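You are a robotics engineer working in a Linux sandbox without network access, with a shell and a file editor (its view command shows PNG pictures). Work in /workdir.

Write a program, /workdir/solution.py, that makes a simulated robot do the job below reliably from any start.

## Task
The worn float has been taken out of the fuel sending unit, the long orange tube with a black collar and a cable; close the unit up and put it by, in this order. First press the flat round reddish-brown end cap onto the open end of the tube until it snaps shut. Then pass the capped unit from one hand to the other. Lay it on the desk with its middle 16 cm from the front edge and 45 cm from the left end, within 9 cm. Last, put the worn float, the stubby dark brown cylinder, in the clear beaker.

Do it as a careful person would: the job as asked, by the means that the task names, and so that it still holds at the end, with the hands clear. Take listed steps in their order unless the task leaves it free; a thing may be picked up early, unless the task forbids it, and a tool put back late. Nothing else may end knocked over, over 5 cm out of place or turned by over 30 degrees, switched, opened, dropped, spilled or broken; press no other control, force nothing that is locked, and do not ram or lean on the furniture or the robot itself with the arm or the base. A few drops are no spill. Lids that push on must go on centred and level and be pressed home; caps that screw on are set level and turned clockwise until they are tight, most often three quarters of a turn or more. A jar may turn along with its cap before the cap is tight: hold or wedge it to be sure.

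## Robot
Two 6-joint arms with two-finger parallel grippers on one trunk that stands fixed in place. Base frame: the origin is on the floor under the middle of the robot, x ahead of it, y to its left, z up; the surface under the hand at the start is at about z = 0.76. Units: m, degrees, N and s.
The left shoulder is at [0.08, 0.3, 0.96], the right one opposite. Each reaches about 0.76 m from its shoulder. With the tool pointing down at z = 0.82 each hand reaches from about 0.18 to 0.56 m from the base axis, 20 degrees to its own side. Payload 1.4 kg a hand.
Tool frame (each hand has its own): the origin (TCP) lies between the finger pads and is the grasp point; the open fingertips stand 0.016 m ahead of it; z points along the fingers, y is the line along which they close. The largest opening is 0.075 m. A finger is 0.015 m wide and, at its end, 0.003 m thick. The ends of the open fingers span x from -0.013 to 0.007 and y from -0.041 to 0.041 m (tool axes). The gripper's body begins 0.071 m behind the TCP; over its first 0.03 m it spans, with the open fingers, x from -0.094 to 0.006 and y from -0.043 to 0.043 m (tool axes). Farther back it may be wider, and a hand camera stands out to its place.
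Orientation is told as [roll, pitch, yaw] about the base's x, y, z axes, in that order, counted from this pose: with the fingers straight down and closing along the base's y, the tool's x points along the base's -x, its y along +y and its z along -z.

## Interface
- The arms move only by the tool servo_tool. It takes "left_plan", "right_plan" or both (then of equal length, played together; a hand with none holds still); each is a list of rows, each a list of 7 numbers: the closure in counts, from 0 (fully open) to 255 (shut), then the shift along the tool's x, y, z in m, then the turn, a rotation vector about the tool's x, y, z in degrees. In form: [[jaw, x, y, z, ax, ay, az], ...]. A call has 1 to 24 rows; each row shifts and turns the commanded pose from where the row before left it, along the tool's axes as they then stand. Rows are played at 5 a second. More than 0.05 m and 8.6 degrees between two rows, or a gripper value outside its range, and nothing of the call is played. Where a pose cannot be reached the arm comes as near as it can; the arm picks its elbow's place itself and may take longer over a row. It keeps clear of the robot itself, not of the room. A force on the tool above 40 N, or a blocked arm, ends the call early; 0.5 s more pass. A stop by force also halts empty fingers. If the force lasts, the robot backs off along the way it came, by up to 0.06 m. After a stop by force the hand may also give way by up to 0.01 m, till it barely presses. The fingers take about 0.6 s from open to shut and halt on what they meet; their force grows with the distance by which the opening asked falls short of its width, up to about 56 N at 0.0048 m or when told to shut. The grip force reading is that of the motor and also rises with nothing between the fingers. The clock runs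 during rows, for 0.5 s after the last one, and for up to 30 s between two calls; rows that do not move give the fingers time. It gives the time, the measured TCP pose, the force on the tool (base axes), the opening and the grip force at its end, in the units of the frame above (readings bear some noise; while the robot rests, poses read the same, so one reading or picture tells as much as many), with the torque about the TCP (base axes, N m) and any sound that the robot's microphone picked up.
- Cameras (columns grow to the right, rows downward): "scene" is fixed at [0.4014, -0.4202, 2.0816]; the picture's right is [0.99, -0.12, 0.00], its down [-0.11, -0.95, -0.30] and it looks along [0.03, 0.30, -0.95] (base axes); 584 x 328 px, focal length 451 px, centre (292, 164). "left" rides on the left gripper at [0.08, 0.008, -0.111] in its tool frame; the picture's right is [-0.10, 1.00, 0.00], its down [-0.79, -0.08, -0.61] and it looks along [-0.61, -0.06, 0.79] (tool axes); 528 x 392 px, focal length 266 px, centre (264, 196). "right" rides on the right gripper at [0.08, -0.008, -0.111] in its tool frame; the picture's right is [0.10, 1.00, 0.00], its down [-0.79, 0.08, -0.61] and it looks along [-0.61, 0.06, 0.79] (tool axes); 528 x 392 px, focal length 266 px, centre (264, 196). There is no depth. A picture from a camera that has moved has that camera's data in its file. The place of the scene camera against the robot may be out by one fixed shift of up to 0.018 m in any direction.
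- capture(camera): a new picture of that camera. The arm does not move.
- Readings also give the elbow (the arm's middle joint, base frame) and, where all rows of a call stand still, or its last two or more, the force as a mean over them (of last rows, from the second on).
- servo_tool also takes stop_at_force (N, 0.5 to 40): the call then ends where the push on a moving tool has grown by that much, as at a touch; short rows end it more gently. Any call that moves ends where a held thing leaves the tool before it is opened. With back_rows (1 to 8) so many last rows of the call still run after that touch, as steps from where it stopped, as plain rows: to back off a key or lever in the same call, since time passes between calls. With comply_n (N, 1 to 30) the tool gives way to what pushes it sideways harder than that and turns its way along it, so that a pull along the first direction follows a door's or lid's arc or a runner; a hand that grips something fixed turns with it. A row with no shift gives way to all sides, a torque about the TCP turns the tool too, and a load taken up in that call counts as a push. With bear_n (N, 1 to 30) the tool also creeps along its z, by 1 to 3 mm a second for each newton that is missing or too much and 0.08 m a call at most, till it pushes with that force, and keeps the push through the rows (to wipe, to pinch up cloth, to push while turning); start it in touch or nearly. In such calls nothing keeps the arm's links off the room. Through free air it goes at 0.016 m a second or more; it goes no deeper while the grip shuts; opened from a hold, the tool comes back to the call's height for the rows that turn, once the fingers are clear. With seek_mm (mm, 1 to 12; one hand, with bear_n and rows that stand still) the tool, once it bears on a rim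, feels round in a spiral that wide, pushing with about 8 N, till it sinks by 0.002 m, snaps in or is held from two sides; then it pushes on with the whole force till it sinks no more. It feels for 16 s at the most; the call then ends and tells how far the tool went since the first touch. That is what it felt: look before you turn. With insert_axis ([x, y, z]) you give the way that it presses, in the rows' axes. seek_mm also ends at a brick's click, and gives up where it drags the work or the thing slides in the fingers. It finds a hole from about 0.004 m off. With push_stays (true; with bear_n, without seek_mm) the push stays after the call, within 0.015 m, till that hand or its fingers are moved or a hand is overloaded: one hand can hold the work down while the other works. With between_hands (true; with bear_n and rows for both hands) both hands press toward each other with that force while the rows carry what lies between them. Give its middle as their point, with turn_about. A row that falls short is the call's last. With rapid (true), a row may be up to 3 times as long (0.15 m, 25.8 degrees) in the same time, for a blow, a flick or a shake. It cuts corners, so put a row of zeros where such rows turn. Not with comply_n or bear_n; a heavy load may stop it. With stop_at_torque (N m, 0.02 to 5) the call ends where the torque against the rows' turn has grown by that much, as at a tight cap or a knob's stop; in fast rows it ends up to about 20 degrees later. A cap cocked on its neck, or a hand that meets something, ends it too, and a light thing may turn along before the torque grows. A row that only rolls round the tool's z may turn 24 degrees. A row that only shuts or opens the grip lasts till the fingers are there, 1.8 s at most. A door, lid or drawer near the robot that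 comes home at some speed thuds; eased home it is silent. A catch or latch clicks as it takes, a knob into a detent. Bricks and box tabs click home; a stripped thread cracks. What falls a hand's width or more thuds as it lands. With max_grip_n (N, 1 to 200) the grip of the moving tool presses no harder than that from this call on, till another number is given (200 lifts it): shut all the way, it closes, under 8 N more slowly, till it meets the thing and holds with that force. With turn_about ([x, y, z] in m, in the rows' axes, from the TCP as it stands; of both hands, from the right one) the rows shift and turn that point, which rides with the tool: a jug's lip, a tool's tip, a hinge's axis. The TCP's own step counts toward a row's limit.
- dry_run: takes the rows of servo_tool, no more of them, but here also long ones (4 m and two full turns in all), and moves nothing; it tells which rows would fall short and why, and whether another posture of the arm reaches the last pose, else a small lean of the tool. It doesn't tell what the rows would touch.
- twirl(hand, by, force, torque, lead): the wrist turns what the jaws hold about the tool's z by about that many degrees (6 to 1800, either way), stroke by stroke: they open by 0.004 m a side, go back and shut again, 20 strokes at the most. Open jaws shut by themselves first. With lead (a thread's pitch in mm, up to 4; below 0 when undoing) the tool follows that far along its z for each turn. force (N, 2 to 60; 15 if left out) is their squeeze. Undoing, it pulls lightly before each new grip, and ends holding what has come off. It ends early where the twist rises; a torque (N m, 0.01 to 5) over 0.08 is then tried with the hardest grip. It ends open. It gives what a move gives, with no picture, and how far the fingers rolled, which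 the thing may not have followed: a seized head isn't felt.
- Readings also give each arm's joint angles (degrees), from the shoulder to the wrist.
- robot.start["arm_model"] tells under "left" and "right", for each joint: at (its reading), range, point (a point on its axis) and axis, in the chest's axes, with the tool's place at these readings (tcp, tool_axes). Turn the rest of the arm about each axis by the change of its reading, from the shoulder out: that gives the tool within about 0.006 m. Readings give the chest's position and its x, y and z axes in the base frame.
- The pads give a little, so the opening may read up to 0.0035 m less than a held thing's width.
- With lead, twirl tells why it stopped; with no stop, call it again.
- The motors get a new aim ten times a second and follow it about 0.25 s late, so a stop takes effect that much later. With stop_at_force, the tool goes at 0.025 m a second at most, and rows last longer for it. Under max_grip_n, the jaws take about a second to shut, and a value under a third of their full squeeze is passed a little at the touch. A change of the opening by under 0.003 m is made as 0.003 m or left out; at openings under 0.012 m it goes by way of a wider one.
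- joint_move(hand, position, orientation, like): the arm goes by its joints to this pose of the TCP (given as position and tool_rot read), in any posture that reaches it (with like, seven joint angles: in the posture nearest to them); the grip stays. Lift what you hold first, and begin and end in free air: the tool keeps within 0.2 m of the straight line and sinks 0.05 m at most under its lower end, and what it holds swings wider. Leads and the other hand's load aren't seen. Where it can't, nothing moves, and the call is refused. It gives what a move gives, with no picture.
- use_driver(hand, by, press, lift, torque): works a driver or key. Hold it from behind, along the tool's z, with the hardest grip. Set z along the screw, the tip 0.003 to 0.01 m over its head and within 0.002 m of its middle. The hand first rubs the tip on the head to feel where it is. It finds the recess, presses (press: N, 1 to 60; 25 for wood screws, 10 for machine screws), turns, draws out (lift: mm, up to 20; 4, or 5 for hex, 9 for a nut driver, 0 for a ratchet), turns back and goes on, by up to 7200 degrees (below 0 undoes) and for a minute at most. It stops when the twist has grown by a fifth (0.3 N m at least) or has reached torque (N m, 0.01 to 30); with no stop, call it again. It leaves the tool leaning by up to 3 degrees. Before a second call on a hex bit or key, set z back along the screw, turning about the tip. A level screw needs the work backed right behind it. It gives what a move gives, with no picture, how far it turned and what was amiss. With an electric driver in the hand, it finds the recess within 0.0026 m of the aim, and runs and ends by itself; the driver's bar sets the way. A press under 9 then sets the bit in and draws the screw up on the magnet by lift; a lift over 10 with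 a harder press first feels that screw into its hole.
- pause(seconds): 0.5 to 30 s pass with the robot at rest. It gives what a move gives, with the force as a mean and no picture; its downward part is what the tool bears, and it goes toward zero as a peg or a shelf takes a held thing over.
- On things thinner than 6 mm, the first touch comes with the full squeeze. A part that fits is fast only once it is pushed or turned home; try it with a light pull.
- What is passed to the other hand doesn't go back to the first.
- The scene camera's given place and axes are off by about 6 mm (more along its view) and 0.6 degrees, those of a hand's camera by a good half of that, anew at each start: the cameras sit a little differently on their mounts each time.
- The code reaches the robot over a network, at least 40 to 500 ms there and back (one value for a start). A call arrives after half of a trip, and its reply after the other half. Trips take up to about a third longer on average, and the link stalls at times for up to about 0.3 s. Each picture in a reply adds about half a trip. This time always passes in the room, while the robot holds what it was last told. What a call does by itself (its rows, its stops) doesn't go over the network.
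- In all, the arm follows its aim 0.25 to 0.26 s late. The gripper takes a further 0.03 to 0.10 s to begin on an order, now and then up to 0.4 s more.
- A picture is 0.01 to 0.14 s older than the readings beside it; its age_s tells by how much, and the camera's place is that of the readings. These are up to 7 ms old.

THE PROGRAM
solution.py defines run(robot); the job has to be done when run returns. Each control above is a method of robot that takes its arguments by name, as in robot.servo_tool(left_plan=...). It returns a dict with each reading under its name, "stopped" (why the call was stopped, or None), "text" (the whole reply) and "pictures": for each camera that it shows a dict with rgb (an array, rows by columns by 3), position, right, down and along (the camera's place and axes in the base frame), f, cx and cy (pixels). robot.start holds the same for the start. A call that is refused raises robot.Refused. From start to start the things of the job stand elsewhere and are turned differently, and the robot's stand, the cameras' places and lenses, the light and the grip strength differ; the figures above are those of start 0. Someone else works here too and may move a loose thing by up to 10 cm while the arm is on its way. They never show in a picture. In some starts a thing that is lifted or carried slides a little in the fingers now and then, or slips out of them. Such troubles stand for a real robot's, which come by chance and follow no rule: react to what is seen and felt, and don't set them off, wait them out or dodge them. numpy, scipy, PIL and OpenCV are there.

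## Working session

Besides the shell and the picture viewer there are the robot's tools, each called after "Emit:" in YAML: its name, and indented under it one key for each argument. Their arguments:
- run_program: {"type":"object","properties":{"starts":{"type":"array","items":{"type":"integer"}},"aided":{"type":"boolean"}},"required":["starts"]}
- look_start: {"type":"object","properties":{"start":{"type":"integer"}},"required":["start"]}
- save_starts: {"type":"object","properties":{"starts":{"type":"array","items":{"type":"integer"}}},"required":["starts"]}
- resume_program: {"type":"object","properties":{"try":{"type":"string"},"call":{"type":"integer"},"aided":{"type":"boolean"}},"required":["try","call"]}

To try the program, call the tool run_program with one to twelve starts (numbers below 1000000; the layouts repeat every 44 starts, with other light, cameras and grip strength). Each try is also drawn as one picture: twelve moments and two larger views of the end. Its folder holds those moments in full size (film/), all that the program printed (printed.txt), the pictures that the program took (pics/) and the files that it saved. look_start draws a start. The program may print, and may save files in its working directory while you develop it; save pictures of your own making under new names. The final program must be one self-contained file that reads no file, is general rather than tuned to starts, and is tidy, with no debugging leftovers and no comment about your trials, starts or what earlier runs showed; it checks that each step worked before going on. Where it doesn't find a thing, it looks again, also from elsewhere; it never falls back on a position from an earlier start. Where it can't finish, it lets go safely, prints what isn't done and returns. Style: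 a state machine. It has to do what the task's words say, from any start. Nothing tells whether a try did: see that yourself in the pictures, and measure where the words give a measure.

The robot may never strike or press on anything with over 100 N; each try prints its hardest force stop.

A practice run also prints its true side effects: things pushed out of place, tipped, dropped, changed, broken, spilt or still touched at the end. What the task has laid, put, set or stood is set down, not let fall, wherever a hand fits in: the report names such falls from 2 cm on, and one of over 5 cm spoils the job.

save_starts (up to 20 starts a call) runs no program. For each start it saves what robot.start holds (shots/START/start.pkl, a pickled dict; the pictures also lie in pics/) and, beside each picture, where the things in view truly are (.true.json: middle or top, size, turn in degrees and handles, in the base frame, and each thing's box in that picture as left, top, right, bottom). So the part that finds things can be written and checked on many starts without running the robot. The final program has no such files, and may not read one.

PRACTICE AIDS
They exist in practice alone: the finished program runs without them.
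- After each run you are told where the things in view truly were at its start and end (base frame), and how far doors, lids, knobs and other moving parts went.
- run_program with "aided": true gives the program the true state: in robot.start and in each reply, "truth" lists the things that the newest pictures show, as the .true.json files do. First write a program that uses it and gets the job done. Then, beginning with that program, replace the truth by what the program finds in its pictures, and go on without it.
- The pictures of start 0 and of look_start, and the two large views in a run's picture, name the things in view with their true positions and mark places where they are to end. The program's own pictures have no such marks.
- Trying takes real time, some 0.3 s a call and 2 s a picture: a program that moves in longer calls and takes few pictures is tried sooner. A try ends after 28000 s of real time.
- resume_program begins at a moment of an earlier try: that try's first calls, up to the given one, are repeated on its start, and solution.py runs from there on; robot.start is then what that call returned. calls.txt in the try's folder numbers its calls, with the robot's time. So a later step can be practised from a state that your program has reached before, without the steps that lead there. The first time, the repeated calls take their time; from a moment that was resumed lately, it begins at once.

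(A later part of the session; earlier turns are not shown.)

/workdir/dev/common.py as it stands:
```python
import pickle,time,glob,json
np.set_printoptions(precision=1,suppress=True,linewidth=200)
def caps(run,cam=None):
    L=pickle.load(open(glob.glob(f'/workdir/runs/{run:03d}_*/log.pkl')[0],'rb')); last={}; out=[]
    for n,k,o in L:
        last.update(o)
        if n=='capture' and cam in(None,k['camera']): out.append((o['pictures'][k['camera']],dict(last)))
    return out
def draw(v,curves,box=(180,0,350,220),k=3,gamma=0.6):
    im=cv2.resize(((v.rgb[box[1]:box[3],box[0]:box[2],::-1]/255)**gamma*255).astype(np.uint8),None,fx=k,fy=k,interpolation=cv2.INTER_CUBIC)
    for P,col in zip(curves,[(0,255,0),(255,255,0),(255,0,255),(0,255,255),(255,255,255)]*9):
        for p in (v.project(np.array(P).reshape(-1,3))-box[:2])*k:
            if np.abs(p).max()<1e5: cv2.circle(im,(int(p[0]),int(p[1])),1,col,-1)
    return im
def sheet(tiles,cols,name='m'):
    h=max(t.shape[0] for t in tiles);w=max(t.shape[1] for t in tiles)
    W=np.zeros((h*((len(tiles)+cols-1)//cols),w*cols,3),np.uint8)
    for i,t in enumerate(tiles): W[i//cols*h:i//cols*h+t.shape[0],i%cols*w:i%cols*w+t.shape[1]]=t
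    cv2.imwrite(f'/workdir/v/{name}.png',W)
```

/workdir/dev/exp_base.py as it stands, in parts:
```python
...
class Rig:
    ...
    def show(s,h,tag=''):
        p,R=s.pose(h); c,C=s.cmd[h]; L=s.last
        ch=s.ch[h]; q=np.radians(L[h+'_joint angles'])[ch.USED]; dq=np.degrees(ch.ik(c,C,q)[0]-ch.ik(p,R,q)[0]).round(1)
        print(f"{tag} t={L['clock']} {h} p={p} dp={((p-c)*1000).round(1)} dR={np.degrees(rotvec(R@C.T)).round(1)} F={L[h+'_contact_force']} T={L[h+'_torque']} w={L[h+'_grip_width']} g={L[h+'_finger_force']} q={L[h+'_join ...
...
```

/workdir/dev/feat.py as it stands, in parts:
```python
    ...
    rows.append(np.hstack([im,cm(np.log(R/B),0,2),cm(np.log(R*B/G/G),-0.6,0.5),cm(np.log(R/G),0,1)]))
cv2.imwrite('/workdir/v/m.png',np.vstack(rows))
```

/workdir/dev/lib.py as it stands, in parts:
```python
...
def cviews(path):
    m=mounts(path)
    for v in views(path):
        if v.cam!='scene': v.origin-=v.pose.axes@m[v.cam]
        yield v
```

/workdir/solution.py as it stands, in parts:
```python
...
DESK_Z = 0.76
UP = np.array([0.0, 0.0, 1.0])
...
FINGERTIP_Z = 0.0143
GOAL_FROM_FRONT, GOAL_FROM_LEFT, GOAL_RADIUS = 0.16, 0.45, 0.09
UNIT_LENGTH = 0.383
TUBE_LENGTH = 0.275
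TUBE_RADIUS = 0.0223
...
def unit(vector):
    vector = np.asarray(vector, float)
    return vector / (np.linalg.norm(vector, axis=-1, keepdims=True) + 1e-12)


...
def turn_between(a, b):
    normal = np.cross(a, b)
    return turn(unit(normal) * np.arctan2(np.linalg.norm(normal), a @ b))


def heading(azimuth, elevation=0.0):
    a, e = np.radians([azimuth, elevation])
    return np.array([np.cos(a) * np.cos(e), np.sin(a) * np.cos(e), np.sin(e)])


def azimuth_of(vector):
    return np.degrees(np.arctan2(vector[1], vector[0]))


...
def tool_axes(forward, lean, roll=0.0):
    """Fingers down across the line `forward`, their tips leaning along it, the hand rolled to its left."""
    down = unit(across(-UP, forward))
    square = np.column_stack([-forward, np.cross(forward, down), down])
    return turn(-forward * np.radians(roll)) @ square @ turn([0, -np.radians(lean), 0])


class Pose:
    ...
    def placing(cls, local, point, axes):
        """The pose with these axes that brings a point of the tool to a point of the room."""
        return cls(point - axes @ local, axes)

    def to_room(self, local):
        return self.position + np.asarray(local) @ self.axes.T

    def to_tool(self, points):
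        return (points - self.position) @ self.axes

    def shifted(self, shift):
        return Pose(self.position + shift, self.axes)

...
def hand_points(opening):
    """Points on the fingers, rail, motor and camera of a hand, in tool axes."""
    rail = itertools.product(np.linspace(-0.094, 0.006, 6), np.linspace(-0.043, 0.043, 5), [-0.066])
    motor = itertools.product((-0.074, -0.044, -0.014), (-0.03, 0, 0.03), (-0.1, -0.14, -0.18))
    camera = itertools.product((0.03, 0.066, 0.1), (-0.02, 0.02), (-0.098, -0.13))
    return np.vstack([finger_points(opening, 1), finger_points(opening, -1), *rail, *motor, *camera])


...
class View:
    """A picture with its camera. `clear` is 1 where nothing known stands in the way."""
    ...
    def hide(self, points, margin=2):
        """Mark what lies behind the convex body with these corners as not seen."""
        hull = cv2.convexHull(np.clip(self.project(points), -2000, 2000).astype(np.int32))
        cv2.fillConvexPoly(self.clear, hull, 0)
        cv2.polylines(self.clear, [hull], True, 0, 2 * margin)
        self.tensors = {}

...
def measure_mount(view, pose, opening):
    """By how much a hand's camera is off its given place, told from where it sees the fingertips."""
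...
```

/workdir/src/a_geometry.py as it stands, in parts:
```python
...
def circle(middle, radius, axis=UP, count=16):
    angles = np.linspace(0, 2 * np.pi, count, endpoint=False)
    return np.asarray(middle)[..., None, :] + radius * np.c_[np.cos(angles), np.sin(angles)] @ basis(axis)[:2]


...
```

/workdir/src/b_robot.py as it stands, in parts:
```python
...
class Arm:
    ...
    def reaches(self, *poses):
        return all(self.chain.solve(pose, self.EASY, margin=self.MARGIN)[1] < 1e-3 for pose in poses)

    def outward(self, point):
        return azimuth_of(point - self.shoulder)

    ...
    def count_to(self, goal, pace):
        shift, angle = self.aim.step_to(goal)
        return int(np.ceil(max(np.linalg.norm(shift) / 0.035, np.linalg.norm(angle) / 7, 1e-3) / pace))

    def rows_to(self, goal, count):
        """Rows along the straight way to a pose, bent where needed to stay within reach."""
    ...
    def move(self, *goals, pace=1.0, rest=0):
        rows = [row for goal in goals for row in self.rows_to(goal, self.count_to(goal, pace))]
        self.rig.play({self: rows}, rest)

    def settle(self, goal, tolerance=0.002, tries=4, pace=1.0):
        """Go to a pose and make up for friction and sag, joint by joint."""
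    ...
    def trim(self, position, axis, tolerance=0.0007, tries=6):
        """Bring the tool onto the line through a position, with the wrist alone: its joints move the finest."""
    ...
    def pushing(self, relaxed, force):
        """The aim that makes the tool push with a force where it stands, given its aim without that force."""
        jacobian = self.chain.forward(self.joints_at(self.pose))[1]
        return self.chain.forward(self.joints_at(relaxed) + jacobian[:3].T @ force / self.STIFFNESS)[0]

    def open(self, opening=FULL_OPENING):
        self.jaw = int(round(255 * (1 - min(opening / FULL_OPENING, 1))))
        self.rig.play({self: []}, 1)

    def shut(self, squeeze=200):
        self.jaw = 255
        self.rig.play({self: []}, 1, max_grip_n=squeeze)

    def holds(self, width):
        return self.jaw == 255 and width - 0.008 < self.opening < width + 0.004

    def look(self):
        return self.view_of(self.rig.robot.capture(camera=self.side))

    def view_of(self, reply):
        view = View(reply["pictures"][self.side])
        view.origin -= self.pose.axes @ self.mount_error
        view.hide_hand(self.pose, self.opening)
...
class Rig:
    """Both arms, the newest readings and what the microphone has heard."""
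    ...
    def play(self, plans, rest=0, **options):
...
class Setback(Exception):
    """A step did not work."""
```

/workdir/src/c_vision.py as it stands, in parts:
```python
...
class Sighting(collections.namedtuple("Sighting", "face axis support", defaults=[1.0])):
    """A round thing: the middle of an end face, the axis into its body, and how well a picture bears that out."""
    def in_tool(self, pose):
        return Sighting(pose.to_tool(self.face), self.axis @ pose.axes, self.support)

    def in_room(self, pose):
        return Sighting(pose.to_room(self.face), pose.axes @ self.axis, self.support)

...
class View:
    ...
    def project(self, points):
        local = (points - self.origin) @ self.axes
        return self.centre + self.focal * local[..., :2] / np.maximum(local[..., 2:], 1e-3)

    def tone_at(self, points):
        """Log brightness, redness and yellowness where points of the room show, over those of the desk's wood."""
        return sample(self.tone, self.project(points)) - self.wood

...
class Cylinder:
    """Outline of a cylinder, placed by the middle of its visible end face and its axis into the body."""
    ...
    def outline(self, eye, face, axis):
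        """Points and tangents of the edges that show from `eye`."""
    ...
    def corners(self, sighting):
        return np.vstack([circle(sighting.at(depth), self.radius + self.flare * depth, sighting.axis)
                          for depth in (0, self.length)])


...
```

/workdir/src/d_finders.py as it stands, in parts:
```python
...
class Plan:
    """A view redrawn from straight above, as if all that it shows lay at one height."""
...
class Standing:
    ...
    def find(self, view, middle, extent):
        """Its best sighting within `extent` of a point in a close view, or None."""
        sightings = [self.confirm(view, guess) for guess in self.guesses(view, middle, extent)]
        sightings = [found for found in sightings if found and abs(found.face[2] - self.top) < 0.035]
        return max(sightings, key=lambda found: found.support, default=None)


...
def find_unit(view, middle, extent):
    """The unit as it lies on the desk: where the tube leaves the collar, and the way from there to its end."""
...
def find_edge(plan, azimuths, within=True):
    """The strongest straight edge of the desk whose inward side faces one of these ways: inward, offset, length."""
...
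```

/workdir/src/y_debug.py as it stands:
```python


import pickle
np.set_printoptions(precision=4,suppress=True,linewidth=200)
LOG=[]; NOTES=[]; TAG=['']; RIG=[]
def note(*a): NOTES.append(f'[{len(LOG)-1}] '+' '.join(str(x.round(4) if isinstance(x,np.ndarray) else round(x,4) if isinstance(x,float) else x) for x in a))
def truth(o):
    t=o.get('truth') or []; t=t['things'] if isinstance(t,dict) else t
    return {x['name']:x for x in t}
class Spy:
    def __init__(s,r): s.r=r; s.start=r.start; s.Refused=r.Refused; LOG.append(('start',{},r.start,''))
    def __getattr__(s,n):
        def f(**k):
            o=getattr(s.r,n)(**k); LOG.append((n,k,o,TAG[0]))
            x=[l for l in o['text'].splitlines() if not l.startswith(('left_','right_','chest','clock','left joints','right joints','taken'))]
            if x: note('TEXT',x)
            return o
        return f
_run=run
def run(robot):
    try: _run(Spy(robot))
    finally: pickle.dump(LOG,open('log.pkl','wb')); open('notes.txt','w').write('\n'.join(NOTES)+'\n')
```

```bash
cd /workdir && cat > src/e_job.py <<'E'
# ---------------------------------------------------------------- the job

TIPS = np.array([-0.002, 0.0, FINGERTIP_Z])
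TUBE_SEAT = np.array([0.0, 0.0, -0.007])
LEFT_GRIP, RIGHT_GRIP = 0.06, 0.11
UNIT_MIDDLE = TUBE_LENGTH - UNIT_LENGTH / 2
TRAVEL_Z = 0.92


def backed_off(pose, gap):
    return pose.shifted(-gap * pose.axes[:, 2])


def cheapest(options, possible, what):
    """The first of the (cost, option) pairs, by cost, that is possible."""
    for _, option in sorted(options, key=lambda pair: pair[0]):
        if possible(option):
            return option
    raise Setback(f"no pose is within reach for {what}")


class Job:
    """The state machine: each state does one step, checks it, and gives the next state."""

    def __init__(self, robot):
        self.rig = Rig(robot)
        self.left, self.right = self.rig.left, self.rig.right
        self.desk = self.goal = None
        self.places = {}
        self.unit = None
        self.in_hand = {}

    # -------- moving about

    def travel(self, arm, goal, height=TRAVEL_Z):
        """Up, across and down."""
        def raised(pose):
            return pose.shifted(UP * max(height - pose.position[2], 0))
        arm.move(raised(arm.aim), raised(goal), goal)

    def park(self, *arms):
        """Swing arms aside, out of the scene camera's view of the desk."""
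        plans = {}
        for arm in arms:
            reach = (arm.aim.position - arm.shoulder) * [1, 1, 0]
            rise = max(TRAVEL_Z + 0.03 - arm.aim.position[2], 0)
            unfolded = arm.aim.shifted(rise * UP + unit(reach) * max(0.27 - np.linalg.norm(reach), 0))
            aside = heading(55 * np.sign(arm.shoulder[1]))
            goals = unfolded, Pose(arm.shoulder * [1, 1, 0] + 0.28 * aside + 0.96 * UP, tool_axes(aside, 0))
            plans[arm] = [row for goal in goals for row in arm.rows_to(goal, arm.count_to(goal, 1))]
        self.rig.play(plans)

    def clearance(self, points, *ignored):
        """The least distance of points from the things that stand on the desk."""
        posts = [(place, thing.radius, thing.top) for thing, place in self.places.items() if thing not in ignored]
        if self.unit and TUBE not in ignored:
            posts += [(place, 0.03, DESK_Z + 0.07) for place in self.unit.at(np.arange(-0.1, TUBE_LENGTH, 0.03))]
        return min((np.maximum(np.linalg.norm((points - place)[:, :2], axis=1) - radius, points[:, 2] - top).min()
                    for place, radius, top in posts), default=1.0)

    def axes_over(self, arm, thing, anchor, opening):
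        """How to hold the hand so that it gets at a thing and keeps clear of the others."""
        place, body, options = self.places[thing], hand_points(opening), []
        for swing, lean in itertools.product(range(-90, 91, 15), (10, 21, 30, 40, 50)):
            pose = Pose.placing(anchor, place, tool_axes(heading(arm.outward(place) + swing), lean))
            swept = np.vstack([backed_off(pose, gap).to_room(body) for gap in np.linspace(0, 0.14, 8)])
            tightness = max(0.02 - self.clearance(swept, thing), 0)
            options.append((abs(swing) / 90 + abs(lean - 21) / 12 + 150 * tightness, pose))
        return cheapest(options, lambda pose: arm.reaches(pose, backed_off(pose, 0.14)), "the " + thing.name).axes

    # -------- looking for things

    def wide_views(self, arm):
        """Views of the desk: the scene camera's, then the hand's from several places."""
        self.park(arm)
        yield self.rig.look()
        for swing in (30, 5, -20, -45):
            way = heading(swing * np.sign(arm.shoulder[1]))
            arm.move(Pose(arm.shoulder * [1, 1, 0] + 0.33 * way + 1.02 * UP, tool_axes(way, 15)), rest=1)
            yield arm.look()

    def hints(self, arm, thing):
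        if thing in self.places:
            yield self.places[thing]
        for view in self.wide_views(arm):
            yield from self.guesses(view, thing)[:2]

    def guesses(self, view, thing):
        """Places on the near part of the desk where a view seems to show a thing, the likeliest first."""
        return [point for point in thing.guesses(view, self.desk.to_room([0.6, 0.0, 0]), 0.45)
                if -0.03 < self.desk.to_tool(point)[1] < 0.38]

    def close_in(self, arm, thing, anchor, gaps, load=None):
        """Go toward a thing along the fingers, looking anew at each gap. Gives the pose with `anchor` on its top."""
        for self.places[thing] in self.hints(arm, thing):
            for _ in range(4):
                axes = self.axes_over(arm, thing, anchor, arm.opening)
                for gap in gaps:
                    stage = backed_off(Pose.placing(anchor, self.places[thing], axes), gap)
                    self.travel(arm, stage) if gap == gaps[0] else arm.settle(stage, 0.004, 2)
                    view = arm.look()
                    if load:
                        view.hide(load.shape.corners(self.in_hand[arm].in_room(arm.pose)))
                    found = thing.find(view, self.places[thing], 0.16)
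                    note('close', thing.name, gap, found, found and (found.face - self.places[thing]) * 1e3)  #D
                    settled = found and np.linalg.norm(found.face - self.places[thing]) < 0.01 + 0.2 * gap
                    if found:
                        self.places[thing] = found.face
                    if not settled:
                        arm.move(backed_off(arm.aim, gaps[0] - gap))
                        break
                else:
                    return Pose.placing(anchor, found.face, axes)
                if not found and gap == gaps[0]:
                    break
        self.places.pop(thing, None)
        raise Setback(f"the {thing.name} is nowhere to be seen")

    def see_unit_in(self, arm, shift=0.005, lean=6):
        """Look how the unit lies in a hand."""
        if not arm.holds(2 * TUBE_RADIUS):
            raise Setback(f"the unit is not in the {arm.side} hand")
        found = TUBE.fit(arm.look(), self.in_hand[arm].in_room(arm.pose), shift, shift, lean, 8000)
        note('unit in', arm.side, found.in_tool(arm.pose), np.degrees(np.arcsin(found.axis[2])))  #D
        if found.support > 0.5:
            self.in_hand[arm] = found.in_tool(arm.pose)
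        return self.in_hand[arm]

    def holding_unit(self, arm, depth, point, forward, roll):
        """The pose of a hand that brings the tube, `depth` from its collar, to a point, the collar lying `forward`."""
        held = self.in_hand[arm]
        return Pose.placing(held.at(depth), point, tool_axes(forward, -np.degrees(np.arcsin(held.axis[2])), roll))

    # -------- states

    def survey(self):
        for arm in (self.left, self.right):
            arm.calibrate()
        self.park(self.left, self.right)
        scene = self.rig.look()
        plan = Plan(scene, [0.42, 0.0], DESK_Z, 0.9, 0.004)
        inward, front, _ = find_edge(plan, np.arange(-70, 70, 0.5))
        depth = plan.points @ inward - front
        rightward, left_end, length = find_edge(plan, [azimuth_of(inward) - 90], (depth > 0) & (depth < 0.7))
        self.desk = Pose(inward * front + rightward * left_end + DESK_Z * UP, np.column_stack([rightward, inward, UP]))
        self.goal = self.desk.to_room([GOAL_FROM_LEFT, GOAL_FROM_FRONT, 0])
        self.unit = find_unit(scene, self.goal, 0.5)
        for thing in (CAP, FLOAT, BEAKER):
            for self.places[thing] in self.guesses(scene, thing)[:1]:
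                pass
        note('goal', self.goal, length, self.unit, [(t.name, p) for t, p in self.places.items()])  #D
        return self.take_cap

    def take_cap(self):
        arm = self.right
        arm.open(0.064)
        grip = self.close_in(arm, CAP, TIPS, (0.14, 0.06, 0.018))
        arm.settle(grip, 0.0015)
        arm.move(arm.aim.shifted(-0.012 * UP), pace=0.15)
        note('touch', (arm.pose.position - grip.position) * 1e3)  #D
        arm.shut(20)
        arm.shut()
        self.in_hand[arm] = Sighting(self.places[CAP], -UP).in_tool(arm.pose)
        arm.move(arm.aim.shifted(0.025 * UP), pace=0.4)
        arm.move(backed_off(arm.aim, 0.14))
        found = CAP.shape.fit(arm.look(), self.in_hand[arm].in_room(arm.pose), 0.003, 0.003, 4)
        note('cap in hand', arm.opening, self.in_hand[arm], found.in_tool(arm.pose))  #D
        if not arm.holds(2 * CAP.radius):
            raise Setback("the cap did not come up")
        self.in_hand[arm] = found.in_tool(arm.pose)
        del self.places[CAP]
        self.travel(arm, Pose([0.36, -0.14, 1.02], tool_axes(heading(40), 70)))
        return self.take_unit

    def take_unit(self):
        arm = self.left
        arm.open()

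        def grip_with(lean, roll):
            return Pose.placing(TUBE_SEAT, self.unit.at(LEFT_GRIP), tool_axes(-self.unit.axis, lean, roll))

        options = [(abs(lean - 12) / 5 + abs(roll - 15) / 10, (lean, roll))
                   for lean in (6, 12, 17, 22, 26) for roll in (-15, 0, 15, 25)]
        hold = cheapest(options, lambda hold: arm.reaches(grip_with(*hold), backed_off(grip_with(*hold), 0.1)), "the unit")
        for gap in (0.15, 0.07, 0.03):
            stage = backed_off(grip_with(*hold), gap)
            self.travel(arm, stage) if gap > 0.1 else arm.settle(stage, 0.004, 2)
            found = TUBE.fit(arm.look(), self.unit, 0.003 + 0.06 * gap, 0.003 + 0.06 * gap, 4, 8000)
            note('unit', hold, gap, found, (found.face - self.unit.face) * 1e3)  #D
            self.unit = found
        arm.settle(grip_with(*hold), 0.002, 3)
        arm.shut(20)
        arm.shut()
        self.in_hand[arm], self.unit = self.unit.in_tool(arm.pose), None
        arm.move(arm.aim.shifted(0.13 * UP), pace=0.5)
        self.see_unit_in(arm)
        return self.brace_unit

    def brace_unit(self):
        arm = self.left
        mouth, azimuth, slope = np.array([0.38, 0.075, 0.976]), 60, 33
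        self.mouth = Sighting(mouth, heading(azimuth, -slope))
        seat = self.mouth.at(TUBE_LENGTH - LEFT_GRIP)
        braced = self.holding_unit(arm, LEFT_GRIP, seat, heading(azimuth, -slope - 8), 10)
        note('brace reach', arm.reaches(braced))  #D
        arm.move(braced.shifted(0.06 * UP), pace=0.6)
        arm.settle(braced, 0.004, 2, pace=0.3)
        held = self.see_unit_in(arm).in_room(arm.pose)
        note('mouth by left', held.at(TUBE_LENGTH), -held.axis)  #D
        self.mouth = Sighting(held.at(TUBE_LENGTH), -held.axis)
        return self.press_cap

    def see_joint(self, shift, lean, cap_too):
        arm = self.right
        view, cap = arm.look(), self.in_hand[arm].in_room(arm.pose)
        if cap_too:
            found = CAP.shape.fit(view, cap, 0.002, 0.002, 2)
            if found.support > 0.7:
                cap, self.in_hand[arm] = found, found.in_tool(arm.pose)
            note('cap', found.in_tool(arm.pose))  #D
        view.hide(CAP.shape.corners(cap))
        found = MOUTH.fit(view, self.mouth, shift, shift, lean, 8000)
        F = np.array([arm.pose.axes[:, 1], unit(np.cross(arm.pose.axes[:, 1], cap.axis)), cap.axis])[[1, 0, 2]]  #D
        note('mouth', found, 'moved', (F @ (found.face - self.mouth.face) * 1e3).round(1), 'off', (F @ (found.face - cap.at(CAP.shape.length)) * 1e3).round(1), np.degrees(F @ found.axis)[:2].round(1))  #D
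        self.mouth = found

    def press_cap(self):
        left, right = self.left, self.right
        axes = tool_axes(heading(azimuth_of(self.mouth.axis)), 78)
        for gap, doubt in ((0.07, 0.018), (0.03, 0.006), (0.014, 0.003), (0.004, 0.002)):
            cap = self.in_hand[right]
            axes = turn_between(axes @ cap.axis, self.mouth.axis) @ axes
            goal = Pose.placing(cap.at(CAP.shape.length), self.mouth.at(-gap), axes)
            right.settle(goal, 0.001 + 0.05 * gap, 5)
            note('settled', gap, (right.pose.position - goal.position) * 1e3)  #D
            if gap < 0.02:
                right.trim(goal.position, self.mouth.axis)
                note('trimmed', (right.pose.position - goal.position) * 1e3)  #D
            self.see_joint(doubt, 2 + 200 * doubt, gap > 0.02)
        relaxed, self.rig.heard = {arm: arm.aim for arm in (left, right)}, ""
        for force in range(3, 33, 3):
            aims = {left: left.pushing(relaxed[left], -force * self.mouth.axis),
                    right: right.pushing(relaxed[right], force * self.mouth.axis)}
            self.rig.play({arm: arm.rows_to(aim, 3) for arm, aim in aims.items()}, 1)
            note('push', force, left.pose.position, right.pose.position, self.rig.heard)  #D
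            if "snap" in self.rig.heard:
                break
        right.look()  #D
        self.rig.play({arm: arm.rows_to(arm.pose, 6) for arm in (left, right)})
        if "snap" not in self.rig.heard:
            raise Setback("the cap did not snap")
        right.open()
        right.move(right.aim.shifted(-0.06 * self.mouth.axis), pace=0.5)
        right.look()
        return self.hand_over

    def hand_over(self):
        left, right = self.left, self.right
        seat, forward = np.array([0.46, 0.07, 0.97]), heading(10)
        waiting = backed_off(Pose(seat - 0.05 * forward, tool_axes(forward, 22, -67)), 0.17)
        right.move(right.aim.shifted(0.12 * heading(-70)), waiting)
        self.see_unit_in(left)
        left.move(left.aim.shifted(0.06 * UP), self.holding_unit(left, LEFT_GRIP, seat, forward, 45), pace=0.6)
        tube = self.see_unit_in(left).in_room(left.pose)
        depth = (left.pose.position - tube.face) @ tube.axis + RIGHT_GRIP - LEFT_GRIP

        def grip():
            return Pose.placing(TUBE_SEAT, tube.at(depth), tool_axes(-tube.axis, 22, -67))

        for gap in (0.09, 0.045):
            right.settle(backed_off(grip(), gap), 0.004, 2)
            found = TUBE.fit(right.look(), tube, 0.1 * gap, 0.1 * gap, 5, 8000)
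            note('unit by right', gap, found, (found.face - tube.face) * 1e3)  #D
            tube = found
        right.settle(grip(), 0.002, 3, pace=0.5)
        right.shut(20)
        right.shut()
        self.rig.look(), left.look()  #D
        if not right.holds(2 * TUBE_RADIUS):
            raise Setback("the right hand missed the unit")
        self.in_hand[right] = tube.in_tool(right.pose)
        left.open()
        left.move(backed_off(left.aim, 0.1), pace=0.5)
        self.park(left)
        return self.lay_unit

    def lay_unit(self):
        arm = self.right
        self.see_unit_in(arm)
        forward = heading(10)
        seat = self.goal - forward * (RIGHT_GRIP - UNIT_MIDDLE) + 0.031 * UP
        arm.move(self.holding_unit(arm, RIGHT_GRIP, seat + 0.16 * UP, forward, -60),
                 self.holding_unit(arm, RIGHT_GRIP, seat + 0.06 * UP, forward, -30), pace=0.6)
        self.see_unit_in(arm)
        down = self.holding_unit(arm, RIGHT_GRIP, seat, heading(10, -2), -30)
        arm.settle(down.shifted(0.012 * UP), 0.004, 2, pace=0.4)
        for _ in range(4):
            arm.move(arm.aim.shifted(-0.008 * UP), pace=0.2)
            note('lower', arm.pose.position - down.position, self.rig.reading['right_contact_force'])  #D
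        arm.open(0.056)
        arm.move(backed_off(arm.aim, 0.15), pace=0.6)
        self.park(arm)
        self.unit = find_unit(self.rig.look(), self.goal, 0.4)
        note('laid', self.unit, self.unit.at(UNIT_MIDDLE) - self.goal)  #D
        return self.take_float

    def take_float(self):
        arm = self.right
        arm.open(0.052)
        grip = self.close_in(arm, FLOAT, TIPS, (0.14, 0.06, 0.018))
        arm.settle(grip.shifted(-0.008 * UP), 0.0015, 5)
        arm.shut(30)
        self.in_hand[arm] = Sighting(self.places[FLOAT], -UP).in_tool(arm.pose)
        arm.move(arm.aim.shifted(0.02 * UP), pace=0.4)
        arm.move(backed_off(arm.aim, 0.14))
        found = FLOAT.shape.fit(arm.look(), self.in_hand[arm].in_room(arm.pose), 0.003, 0.003, 4)
        note('float in hand', arm.opening, self.in_hand[arm], found.in_tool(arm.pose))  #D
        if not arm.holds(2 * FLOAT.radius):
            raise Setback("the float did not come up")
        self.in_hand[arm] = found.in_tool(arm.pose)
        del self.places[FLOAT]
        return self.put_float

    def put_float(self):
        arm = self.right
        over = self.close_in(arm, BEAKER, TIPS, (0.11, 0.05), load=FLOAT)
        arm.settle(over.shifted(0.035 * UP), 0.003, 2)
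        arm.settle(over.shifted(-0.008 * UP), 0.0015, 4, pace=0.4)
        arm.settle(over.shifted(-0.022 * UP), 0.002, 2, pace=0.2)
        arm.look()  #D
        arm.open(2 * FLOAT.radius + 0.004)
        arm.move(arm.aim.shifted(0.08 * UP), pace=0.4)
        arm.look()  #D
        self.park(arm)
        return None


def run(robot):
    job = Job(robot)
    state = job.survey
    while state:
        TAG[0] = state.__name__; note('STATE', state.__name__)  #D
        try:
            state = state()
        except Setback as setback:
            print(setback)
            return
E
python3 - <<'E'
s=open('/workdir/src/b_robot.py').read()
s=s.replace('''    def look(self):
        return self.view_of(self.rig.robot.capture(camera=self.side))

    def view_of(self, reply):
        view = View(reply["pictures"][self.side])
''','''    def calibrate(self):
        shift, support = measure_mount(View(self.rig.robot.start["pictures"][self.side]), self.pose, self.opening)
        self.mount_error = shift if support > 0.5 else np.zeros(3)

    def look(self):
        view = self.rig.look(self.side)
''').replace('''    def look(self):
        return View(self.robot.capture(camera="scene")["pictures"]["scene"])''','''    def look(self, camera="scene"):
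        reply = self.robot.capture(camera=camera)
        self.reading.update(reply)
        return View(reply["pictures"][camera])''')
open('/workdir/src/b_robot.py','w').write(s)
E
cat > build.sh <<'E'
#!/bin/bash
cd /workdir
if [ "$1" = final ]; then cat src/[a-e]_*.py | grep -v '#D$' > solution.py; else cat src/[a-e]_*.py src/y_debug.py > solution.py; fi
python3 -c "import ast;ast.parse(open('solution.py').read())"
E
chmod +x build.sh; ./build.sh; python3 -c "
import pickle
L=pickle.load(open('/workdir/runs/021_start1/log.pkl','rb'))
print(L[3][0],L[3][2]['text'],list(L[3][2])); print(L[4][0],list(L[4][2]['pictures']))"
```

```text
capture taken ['stopped', 'text', 'taken', 'truth', 'pictures']
servo_tool []
```

Emit:
run_program:
  starts: [0]

```text
start 0: the program ran to its end; ended at 101 s after 77 calls; force stops 0; side effects: sender is still touched; sender/cap is still touched; picture: runs/022_start0/film.png
truly, at the start (base frame, m): fuel sending unit middle [0.51, 0.187, 0.794], turned -166.0 degrees; desk front top [0.438, -0.315, 0.76], turned -97.0 degrees; old sender float middle [0.344, -0.159, 0.775], turned 79.0 degrees; lab beaker middle [0.477, -0.319, 0.807], turned -64.0 degrees; sender connector middle [0.409, 0.159, 0.767], turned 60.0 degrees; connector latch middle [0.391, 0.151, 0.767], turned to -0.0 degrees (shut 0.0, open 14.0); sender end cap middle [0.467, -0.067, 0.765], turned -97.0 degrees; sender cable middle [0.561, 0.098, 0.782]; fuse holder cap middle [0.682, -0.315, 0.821], turned -97.0 degrees; tester switch middle [0.686, -0.275, 0.814], turned to -10.0 degrees (shut -10.0, open 10.0); fuel gauge tester middle [0.716, -0.267, 0.795], turned -97.0 degrees; fuse dish middle [0.689, -0.41, 0.77], turned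 -97.0 degrees; smoked five amp fuse middle [0.686, -0.432, 0.767], turned -97.0 degrees; test probe middle [0.631, -0.074, 0.768], turned 101.0 degrees; test probe middle [0.656, -0.085, 0.768], turned 97.0 degrees; tester battery middle [0.764, -0.227, 0.796], turned -97.0 degrees
truly, at the end (base frame, m): fuel sending unit middle [0.475, 0.236, 0.866], turned 54.0 degrees; desk front top [0.438, -0.315, 0.76], turned -97.0 degrees; old sender float middle [0.344, -0.159, 0.775], turned 79.0 degrees; lab beaker middle [0.477, -0.319, 0.807], turned -64.0 degrees; sender end cap middle [0.381, 0.101, 0.976], turned -52.0 degrees; sender cable middle [0.565, 0.238, 0.786]; sender connector middle [0.454, 0.107, 0.768], turned 132.0 degrees; test probe middle [0.631, -0.074, 0.768], turned 101.0 degrees; test probe middle [0.656, -0.085, 0.768], turned 97.0 degrees; multimeter dial middle [0.785, -0.048, 0.801], turned to 0.0 degrees (shut 0.0, open 135.0); test lead middle [0.789, -0.035, 0.764]; multimeter middle [0.799, -0.044, 0.78], turned -77.0 degrees; test lead middle [0.809, -0.039, 0.766]
truly, parts that move: connector latch turns from 0 (shut) to 14 (open) degrees: -0 at the start, -0 to -0 on the way, -0 at the end; tester switch turns from -10 (shut) to 10 (open) degrees: -10 at the start, -10 to -10 on the way, -10 at the end; multimeter dial turns from 0 (shut) to 135 (open) degrees: 0 at the start, 0 to 0 on the way, 0 at the end; caliper slider slides from 0 (shut) to 150 (open) mm: 0 at the start, 0 to 0 on the way, 0 at the end
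the cap did not snap
```

```bash
cd /workdir && python3 - <<'E'
s=open('src/y_debug.py').read()
a=s.index('def note'); b=s.index('def truth')
s=s[:a]+'''def fmt(x):
    if isinstance(x,Sighting): return f'<{(x.face*1e3).round(1)} {x.axis.round(3)} {x.support:.2f}>'
    return str(x.round(3) if isinstance(x,np.ndarray) and np.abs(x).max()<1.3 else x.round(1) if isinstance(x,np.ndarray) else round(x,4) if isinstance(x,float) else x)
def note(*a): NOTES.append(' '.join((f'[{len(LOG)-1}] '+' '.join(map(fmt,a))).split()))
'''+s[b:]
open('src/y_debug.py','w').write(s)
E
sed 's/Sighting//g; s/array//g; s/np.float64//g; s/  */ /g' runs/022_start0/notes.txt
```

```text
[0] STATE survey
[2] goal [0.5023 0.0307 0.76 ] 0.5439 (face=([0.5911, 0.1646, 0.7994]), axis=([-0.974 , 0.2202, -0.0535]), support=(0.7862595419847328)) [('cap', ([ 0.4601, -0.0691, 0.7698])), ('float', ([ 0.3381, -0.1571, 0.79 ])), ('beaker', ([ 0.4681, -0.3191, 0.854 ]))]
[2] STATE take_cap
[5] close cap 0.14 (face=([ 0.4645, -0.0702, 0.764 ]), axis=([-0.0272, -0.0004, -0.9996]), support=(0.8541666666666666)) [ 4.4158 -1.1008 -5.8404]
[8] close cap 0.06 (face=([ 0.4677, -0.07 , 0.7651]), axis=([-0.0259, -0.0109, -0.9996]), support=(0.8854166666666666)) [3.2113 0.2624 1.173 ]
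[10] close cap 0.018 (face=([ 0.4691, -0.0696, 0.766 ]), axis=([-0.0383, -0.0069, -0.9992]), support=(0.90625)) [1.3845 0.4205 0.8662]
[13] touch [-0.0502 0.1468 -4.2323]
[18] cap in hand 0.0441 (face=([ 0.0025, -0.0011, 0.0079]), axis=([ 0.3778, -0.0113, 0.9258]), support=1.0) (face=([0.002 , 0.0004, 0.0076]), axis=([0.4154, 0.0061, 0.9096]), support=(0.9186046511627907))
[19] STATE take_unit
[22] unit (12, 15) 0.15 (face=([0.5921, 0.1699, 0.7906]), axis=([-0.9847, 0.1739, -0.0134]), support=(0.6823529411764706)) [ 1.0429 5.3027 -8.7926]
[25] unit (12, 15) 0.07 (face=([0.5943, 0.1702, 0.7922]), axis=([-0.9854, 0.168 , -0.0264]), support=(0.653179190751445)) [2.22 0.3815 1.5899]
[27] unit (12, 15) 0.03 (face=([0.5948, 0.1703, 0.7919]), axis=([-0.9854, 0.1682, -0.0259]), support=(0.6416184971098265)) [ 0.4609 0.0787 -0.2436]
[34] unit in left (face=([-0.0641, -0.0012, 0.0066]), axis=([ 0.9751, 0.007 , -0.2215]), support=(0.5609756097560976)) 3.0785
[34] STATE brace_unit
[34] brace reach True
[37] unit in left (face=([-0.0655, -0.0015, 0.0073]), axis=([ 0.9914, 0.0043, -0.1305]), support=(0.3977272727272727)) 34.1605
[37] mouth by left [0.384 0.0911 0.9966] [ 0.4009 0.6613 -0.6341]
[37] STATE press_cap
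[39] settled 0.07 [-0.5626 -0.6038 -2.4531]
[40] cap (face=([0.0013, 0. , 0.0086]), axis=([0.4112, 0.0009, 0.9115]), support=(0.8636363636363636))
[40] mouth (face=([0.3845, 0.1055, 0.9735]), axis=([ 0.4753, 0.7742, -0.4181]), support=(0.4626865671641791)) moved [ 9.7 7.2 24.4] off [ 7.8 7.7 92.8] [-14.8 -0.1]
[41] settled 0.03 [-1.0294 -0.5876 -1.5144]
[42] cap (face=([0.0016, 0.0003, 0.0084]), axis=([0.4067, 0.0016, 0.9136]), support=(0.8735632183908046))
[42] mouth (face=([0.3899, 0.1124, 0.9659]), axis=([ 0.4496, 0.762 , -0.4661]), support=(0.4405594405594406)) moved [ 3.3 -1. 11.1] off [ 0.9 -1.6 41.4] [2.9 1.1]
[47] settled 0.014 [0.7953 0.7211 2.1972]
[53] trimmed [0.5953 0.1211 0.6972]
[54] mouth (face=([0.3903, 0.1095, 0.9644]), axis=([ 0.4484, 0.7422, -0.498 ]), support=(0.6285714285714286)) moved [ 2.4 -1.8 -1.3] off [ 3.3 -1.3 12.6] [ 2.3 -0.4]
[58] settled 0.004 [ 0.8353 -0.6162 0.5023]
[64] trimmed [ 0.5353 -0.1162 0.7023]
[65] mouth (face=([0.3942, 0.1095, 0.9561]), axis=([ 0.4228, 0.7453, -0.5155]), support=(0.5887850467289719)) moved [ 6.2 -3.3 5.9] off [ 6.9 -2.9 10.1] [1. 1.2]
[66] push 3 [0.4856 0.2473 0.8465] [0.3808 0.0922 0.9742] 
[67] push 6 [0.485 0.2464 0.8469] [0.3806 0.0923 0.9739] 
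[68] push 9 [0.4847 0.246 0.8473] [0.3806 0.0926 0.9733] 
[69] push 12 [0.4844 0.2453 0.8475] [0.3805 0.0927 0.973 ] 
[70] push 15 [0.4841 0.2448 0.8482] [0.3802 0.0927 0.9727] 
[71] push 18 [0.4842 0.244 0.8483] [0.3801 0.0928 0.9722] 
[72] push 21 [0.4836 0.2432 0.8486] [0.3802 0.0929 0.972 ] 
[73] push 24 [0.4829 0.2426 0.8488] [0.38 0.093 0.9716] 
[74] push 27 [0.483 0.242 0.8492] [0.3798 0.0931 0.9696] 
[75] push 30 [0.4825 0.2414 0.8495] [0.3798 0.0932 0.9664] 
```

View /workdir/runs/022_start0/film.png

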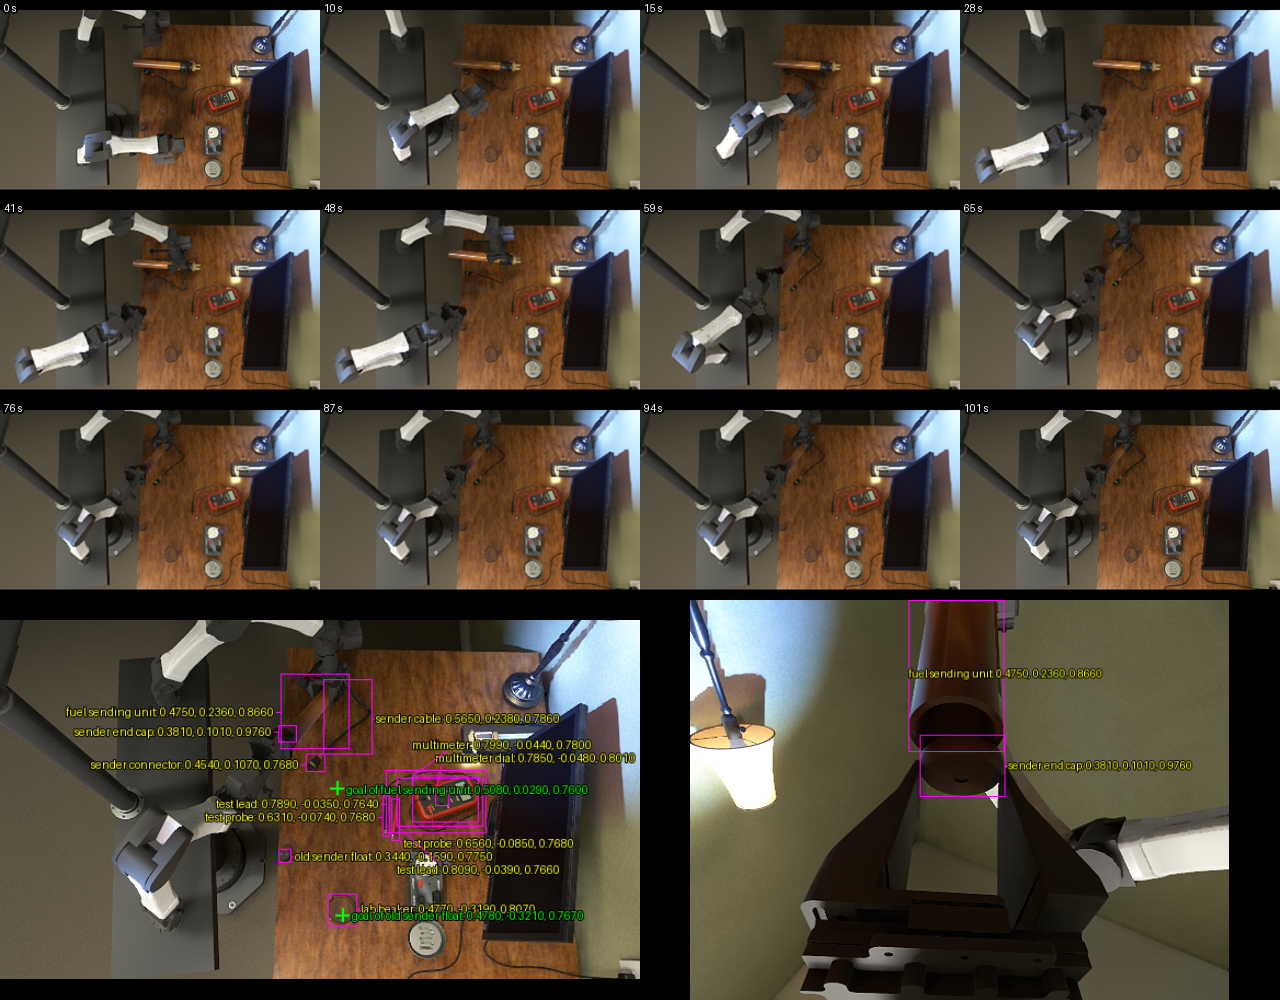

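```bash
cd /workdir && cat >> src/y_debug.py <<'E'
FITS=[]
_fit=Cylinder.fit
def _spy_fit(self,view,guess,*a):
    f=_fit(self,view,guess,*a)
    name='CAP' if self is CAP.shape else 'FLOAT' if self is FLOAT.shape else 'MOUTH' if self is MOUTH else 'TUBE'
    FITS.append((len(LOG)-1,name,view.project(self.outline(view.origin,f.face,f.axis)[0]),tuple(f),tuple(guess),a,view.clear.astype(bool)))
    return f
Cylinder.fit=_spy_fit
E
sed -i "s/finally: pickle.dump(LOG,open('log.pkl','wb'));/finally: pickle.dump(LOG,open('log.pkl','wb')); pickle.dump(FITS,open('fits.pkl','wb'));/" src/y_debug.py
cat > dev/show.py <<'E'
import sys,pickle,glob,cv2,numpy as np,os
# show.py cols x0 y0 x1 y1 k run:call,call ...
cols,x0,y0,x1,y1=map(int,sys.argv[1:6]); k=float(sys.argv[6]); T=[]
for spec in sys.argv[7:]:
    run,calls=spec.split(':'); d=glob.glob(f'/workdir/runs/{run}')[0]; L=pickle.load(open(d+'/log.pkl','rb'))
    F=pickle.load(open(d+'/fits.pkl','rb')) if os.path.exists(d+'/fits.pkl') else []
    for c in map(int,calls.split(',')):
        rgb=L[c][2]['pictures'][L[c][1]['camera']]['rgb'][y0:y1,x0:x1,::-1]/255
        im=cv2.resize((np.clip(rgb/np.percentile(rgb,97),0,1)**0.65*235).astype(np.uint8),None,fx=k,fy=k,interpolation=cv2.INTER_CUBIC if k>1 else cv2.INTER_AREA)
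        for f in F:
            if f[0]==c:
                for p in (f[2][::2]-[x0,y0])*k:
                    if np.abs(p).max()<1e4: cv2.circle(im,(int(p[0]),int(p[1])),1,{'CAP':(0,255,0),'FLOAT':(0,255,255),'MOUTH':(255,255,0),'TUBE':(255,255,0)}[f[1]],-1)
        cv2.putText(im,f'{run}:{c}',(2,12),0,0.4,(0,255,0)); T.append(im)
h=max(t.shape[0] for t in T);w=max(t.shape[1] for t in T);W=np.zeros((h*((len(T)+cols-1)//cols),w*cols,3),np.uint8)
for i,t in enumerate(T): W[i//cols*h:i//cols*h+t.shape[0],i%cols*w:i%cols*w+t.shape[1]]=t
cv2.imwrite('/workdir/v/m.png',W)
E
python3 dev/show.py 4 170 0 360 300 1.6 022*:34,37,40,42,54,65,76
```

```text
(no output)
```

View /workdir/v/m.png

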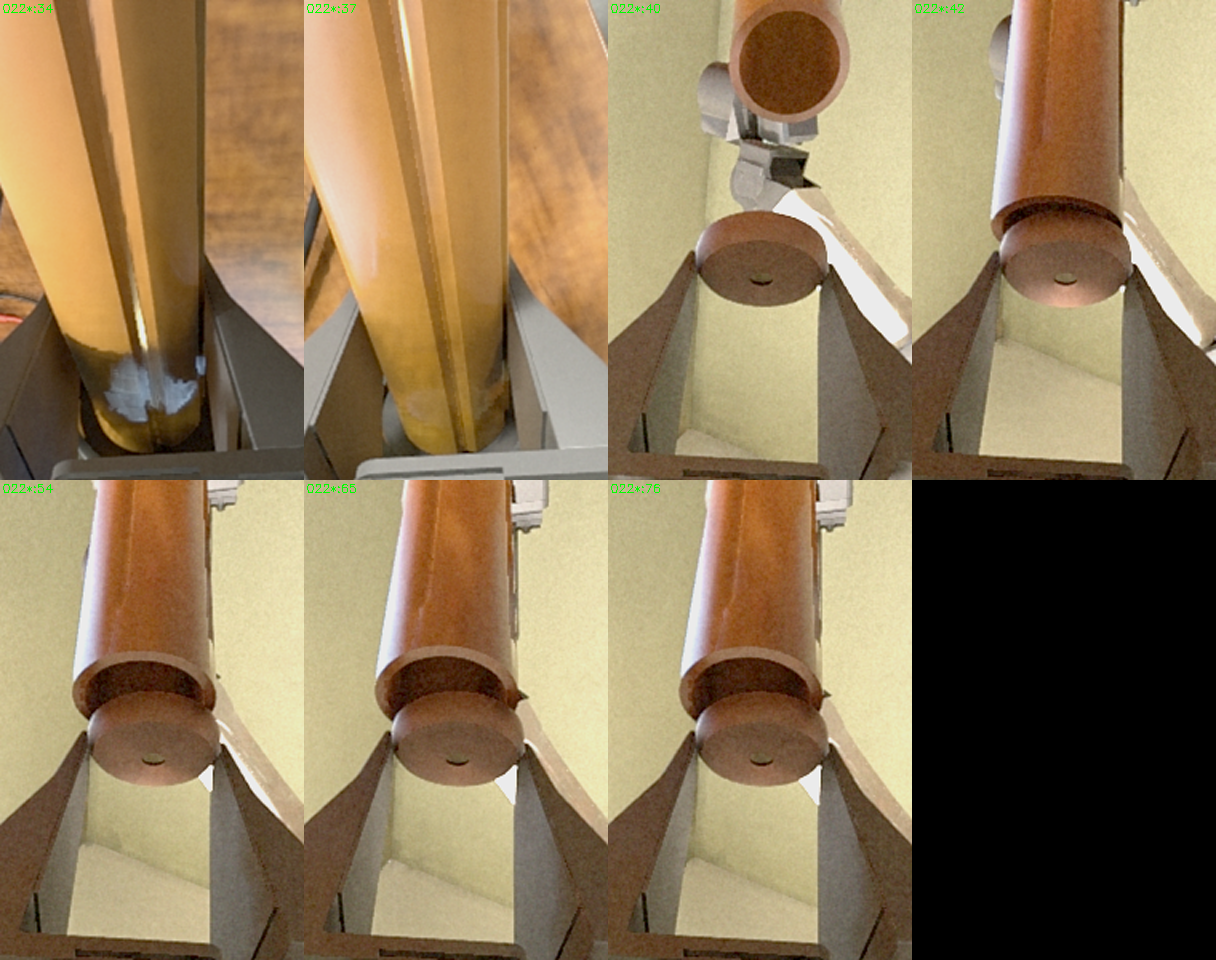

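```bash
cd /workdir && cat > dev/t9.py <<'E'
exec(open('/workdir/dev/lib.py').read())
class Mouth(Cylinder):
    def colour_score(self, view, face, axis):
        spokes = unit(np.cross(axis[..., None, :], circle(np.zeros(3), 1, axis.reshape(-1,3)[0], 10)))
        inside, rim, outside = (view.tone_at(face[..., None, :] + radius * spokes) for radius in (0.0155, 0.0204, 0.026))
        red = lambda t: np.clip((t[..., 1] + 0.38) / 0.15, 0, 1)
        return 0.15 * (np.clip((rim - inside)[..., 0] / 0.15, -1, 1) + red(rim) + red(inside) - red(outside)).mean(-1)
M2=Mouth(TUBE_RADIUS, 0.10, rings=[(0.0185, 0, 36)], far_end=False, side_points=30)
v=[v for v in cviews('022*') if v.call==40][0]
g=Sighting(np.array([.384,.0911,.9966]),unit([0.4,0.66,-0.63]))
best=M2.fit(v,g,.018,.018,5,40000); print(best)
rng=np.random.default_rng(0)
for M in (MOUTH,M2):
    r=[];t=time.time()
    for i in range(20):
        g=Sighting(best.face+rng.normal(size=3)*.014,unit(best.axis+rng.normal(size=3)*.07)); f=M.fit(v,g,.018,.018,5,8000)
        r.append(f'{np.linalg.norm(f.face-best.face)*1e3:.0f}/{np.degrees(np.linalg.norm(f.axis-best.axis)):.0f}/{f.support:.2f}')
    print(*r,(time.time()-t)/20)
sheet([draw(v,[M2.outline(v.origin,best.face,best.axis)[0]],(180,0,350,120))],1)
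E
python3 dev/t9.py
```

```text
Sighting(face=array([0.37 , 0.077, 0.976]), axis=array([ 0.441,  0.698, -0.564]), support=np.float64(0.95))
0/0/0.96 31/10/0.46 0/0/0.95 40/22/0.68 0/0/0.95 0/0/0.96 0/1/0.96 39/24/0.68 20/21/0.68 0/0/0.95 0/0/0.95 34/13/0.49 0/0/0.96 30/8/0.47 21/27/0.70 39/22/0.68 22/22/0.65 0/0/0.95 0/0/0.96 39/22/0.67 0.3462652564048767
0/0/0.95 0/0/0.95 40/22/0.65 0/0/0.97 0/0/0.96 0/0/0.95 0/0/0.95 0/0/0.95 40/22/0.68 0/0/0.97 0/0/0.96 0/0/0.95 0/0/0.96 0/0/0.96 0/0/0.96 0/0/0.97 0/0/0.96 0/0/0.97 0/0/0.96 0/0/0.95 0.4009119153022766
```

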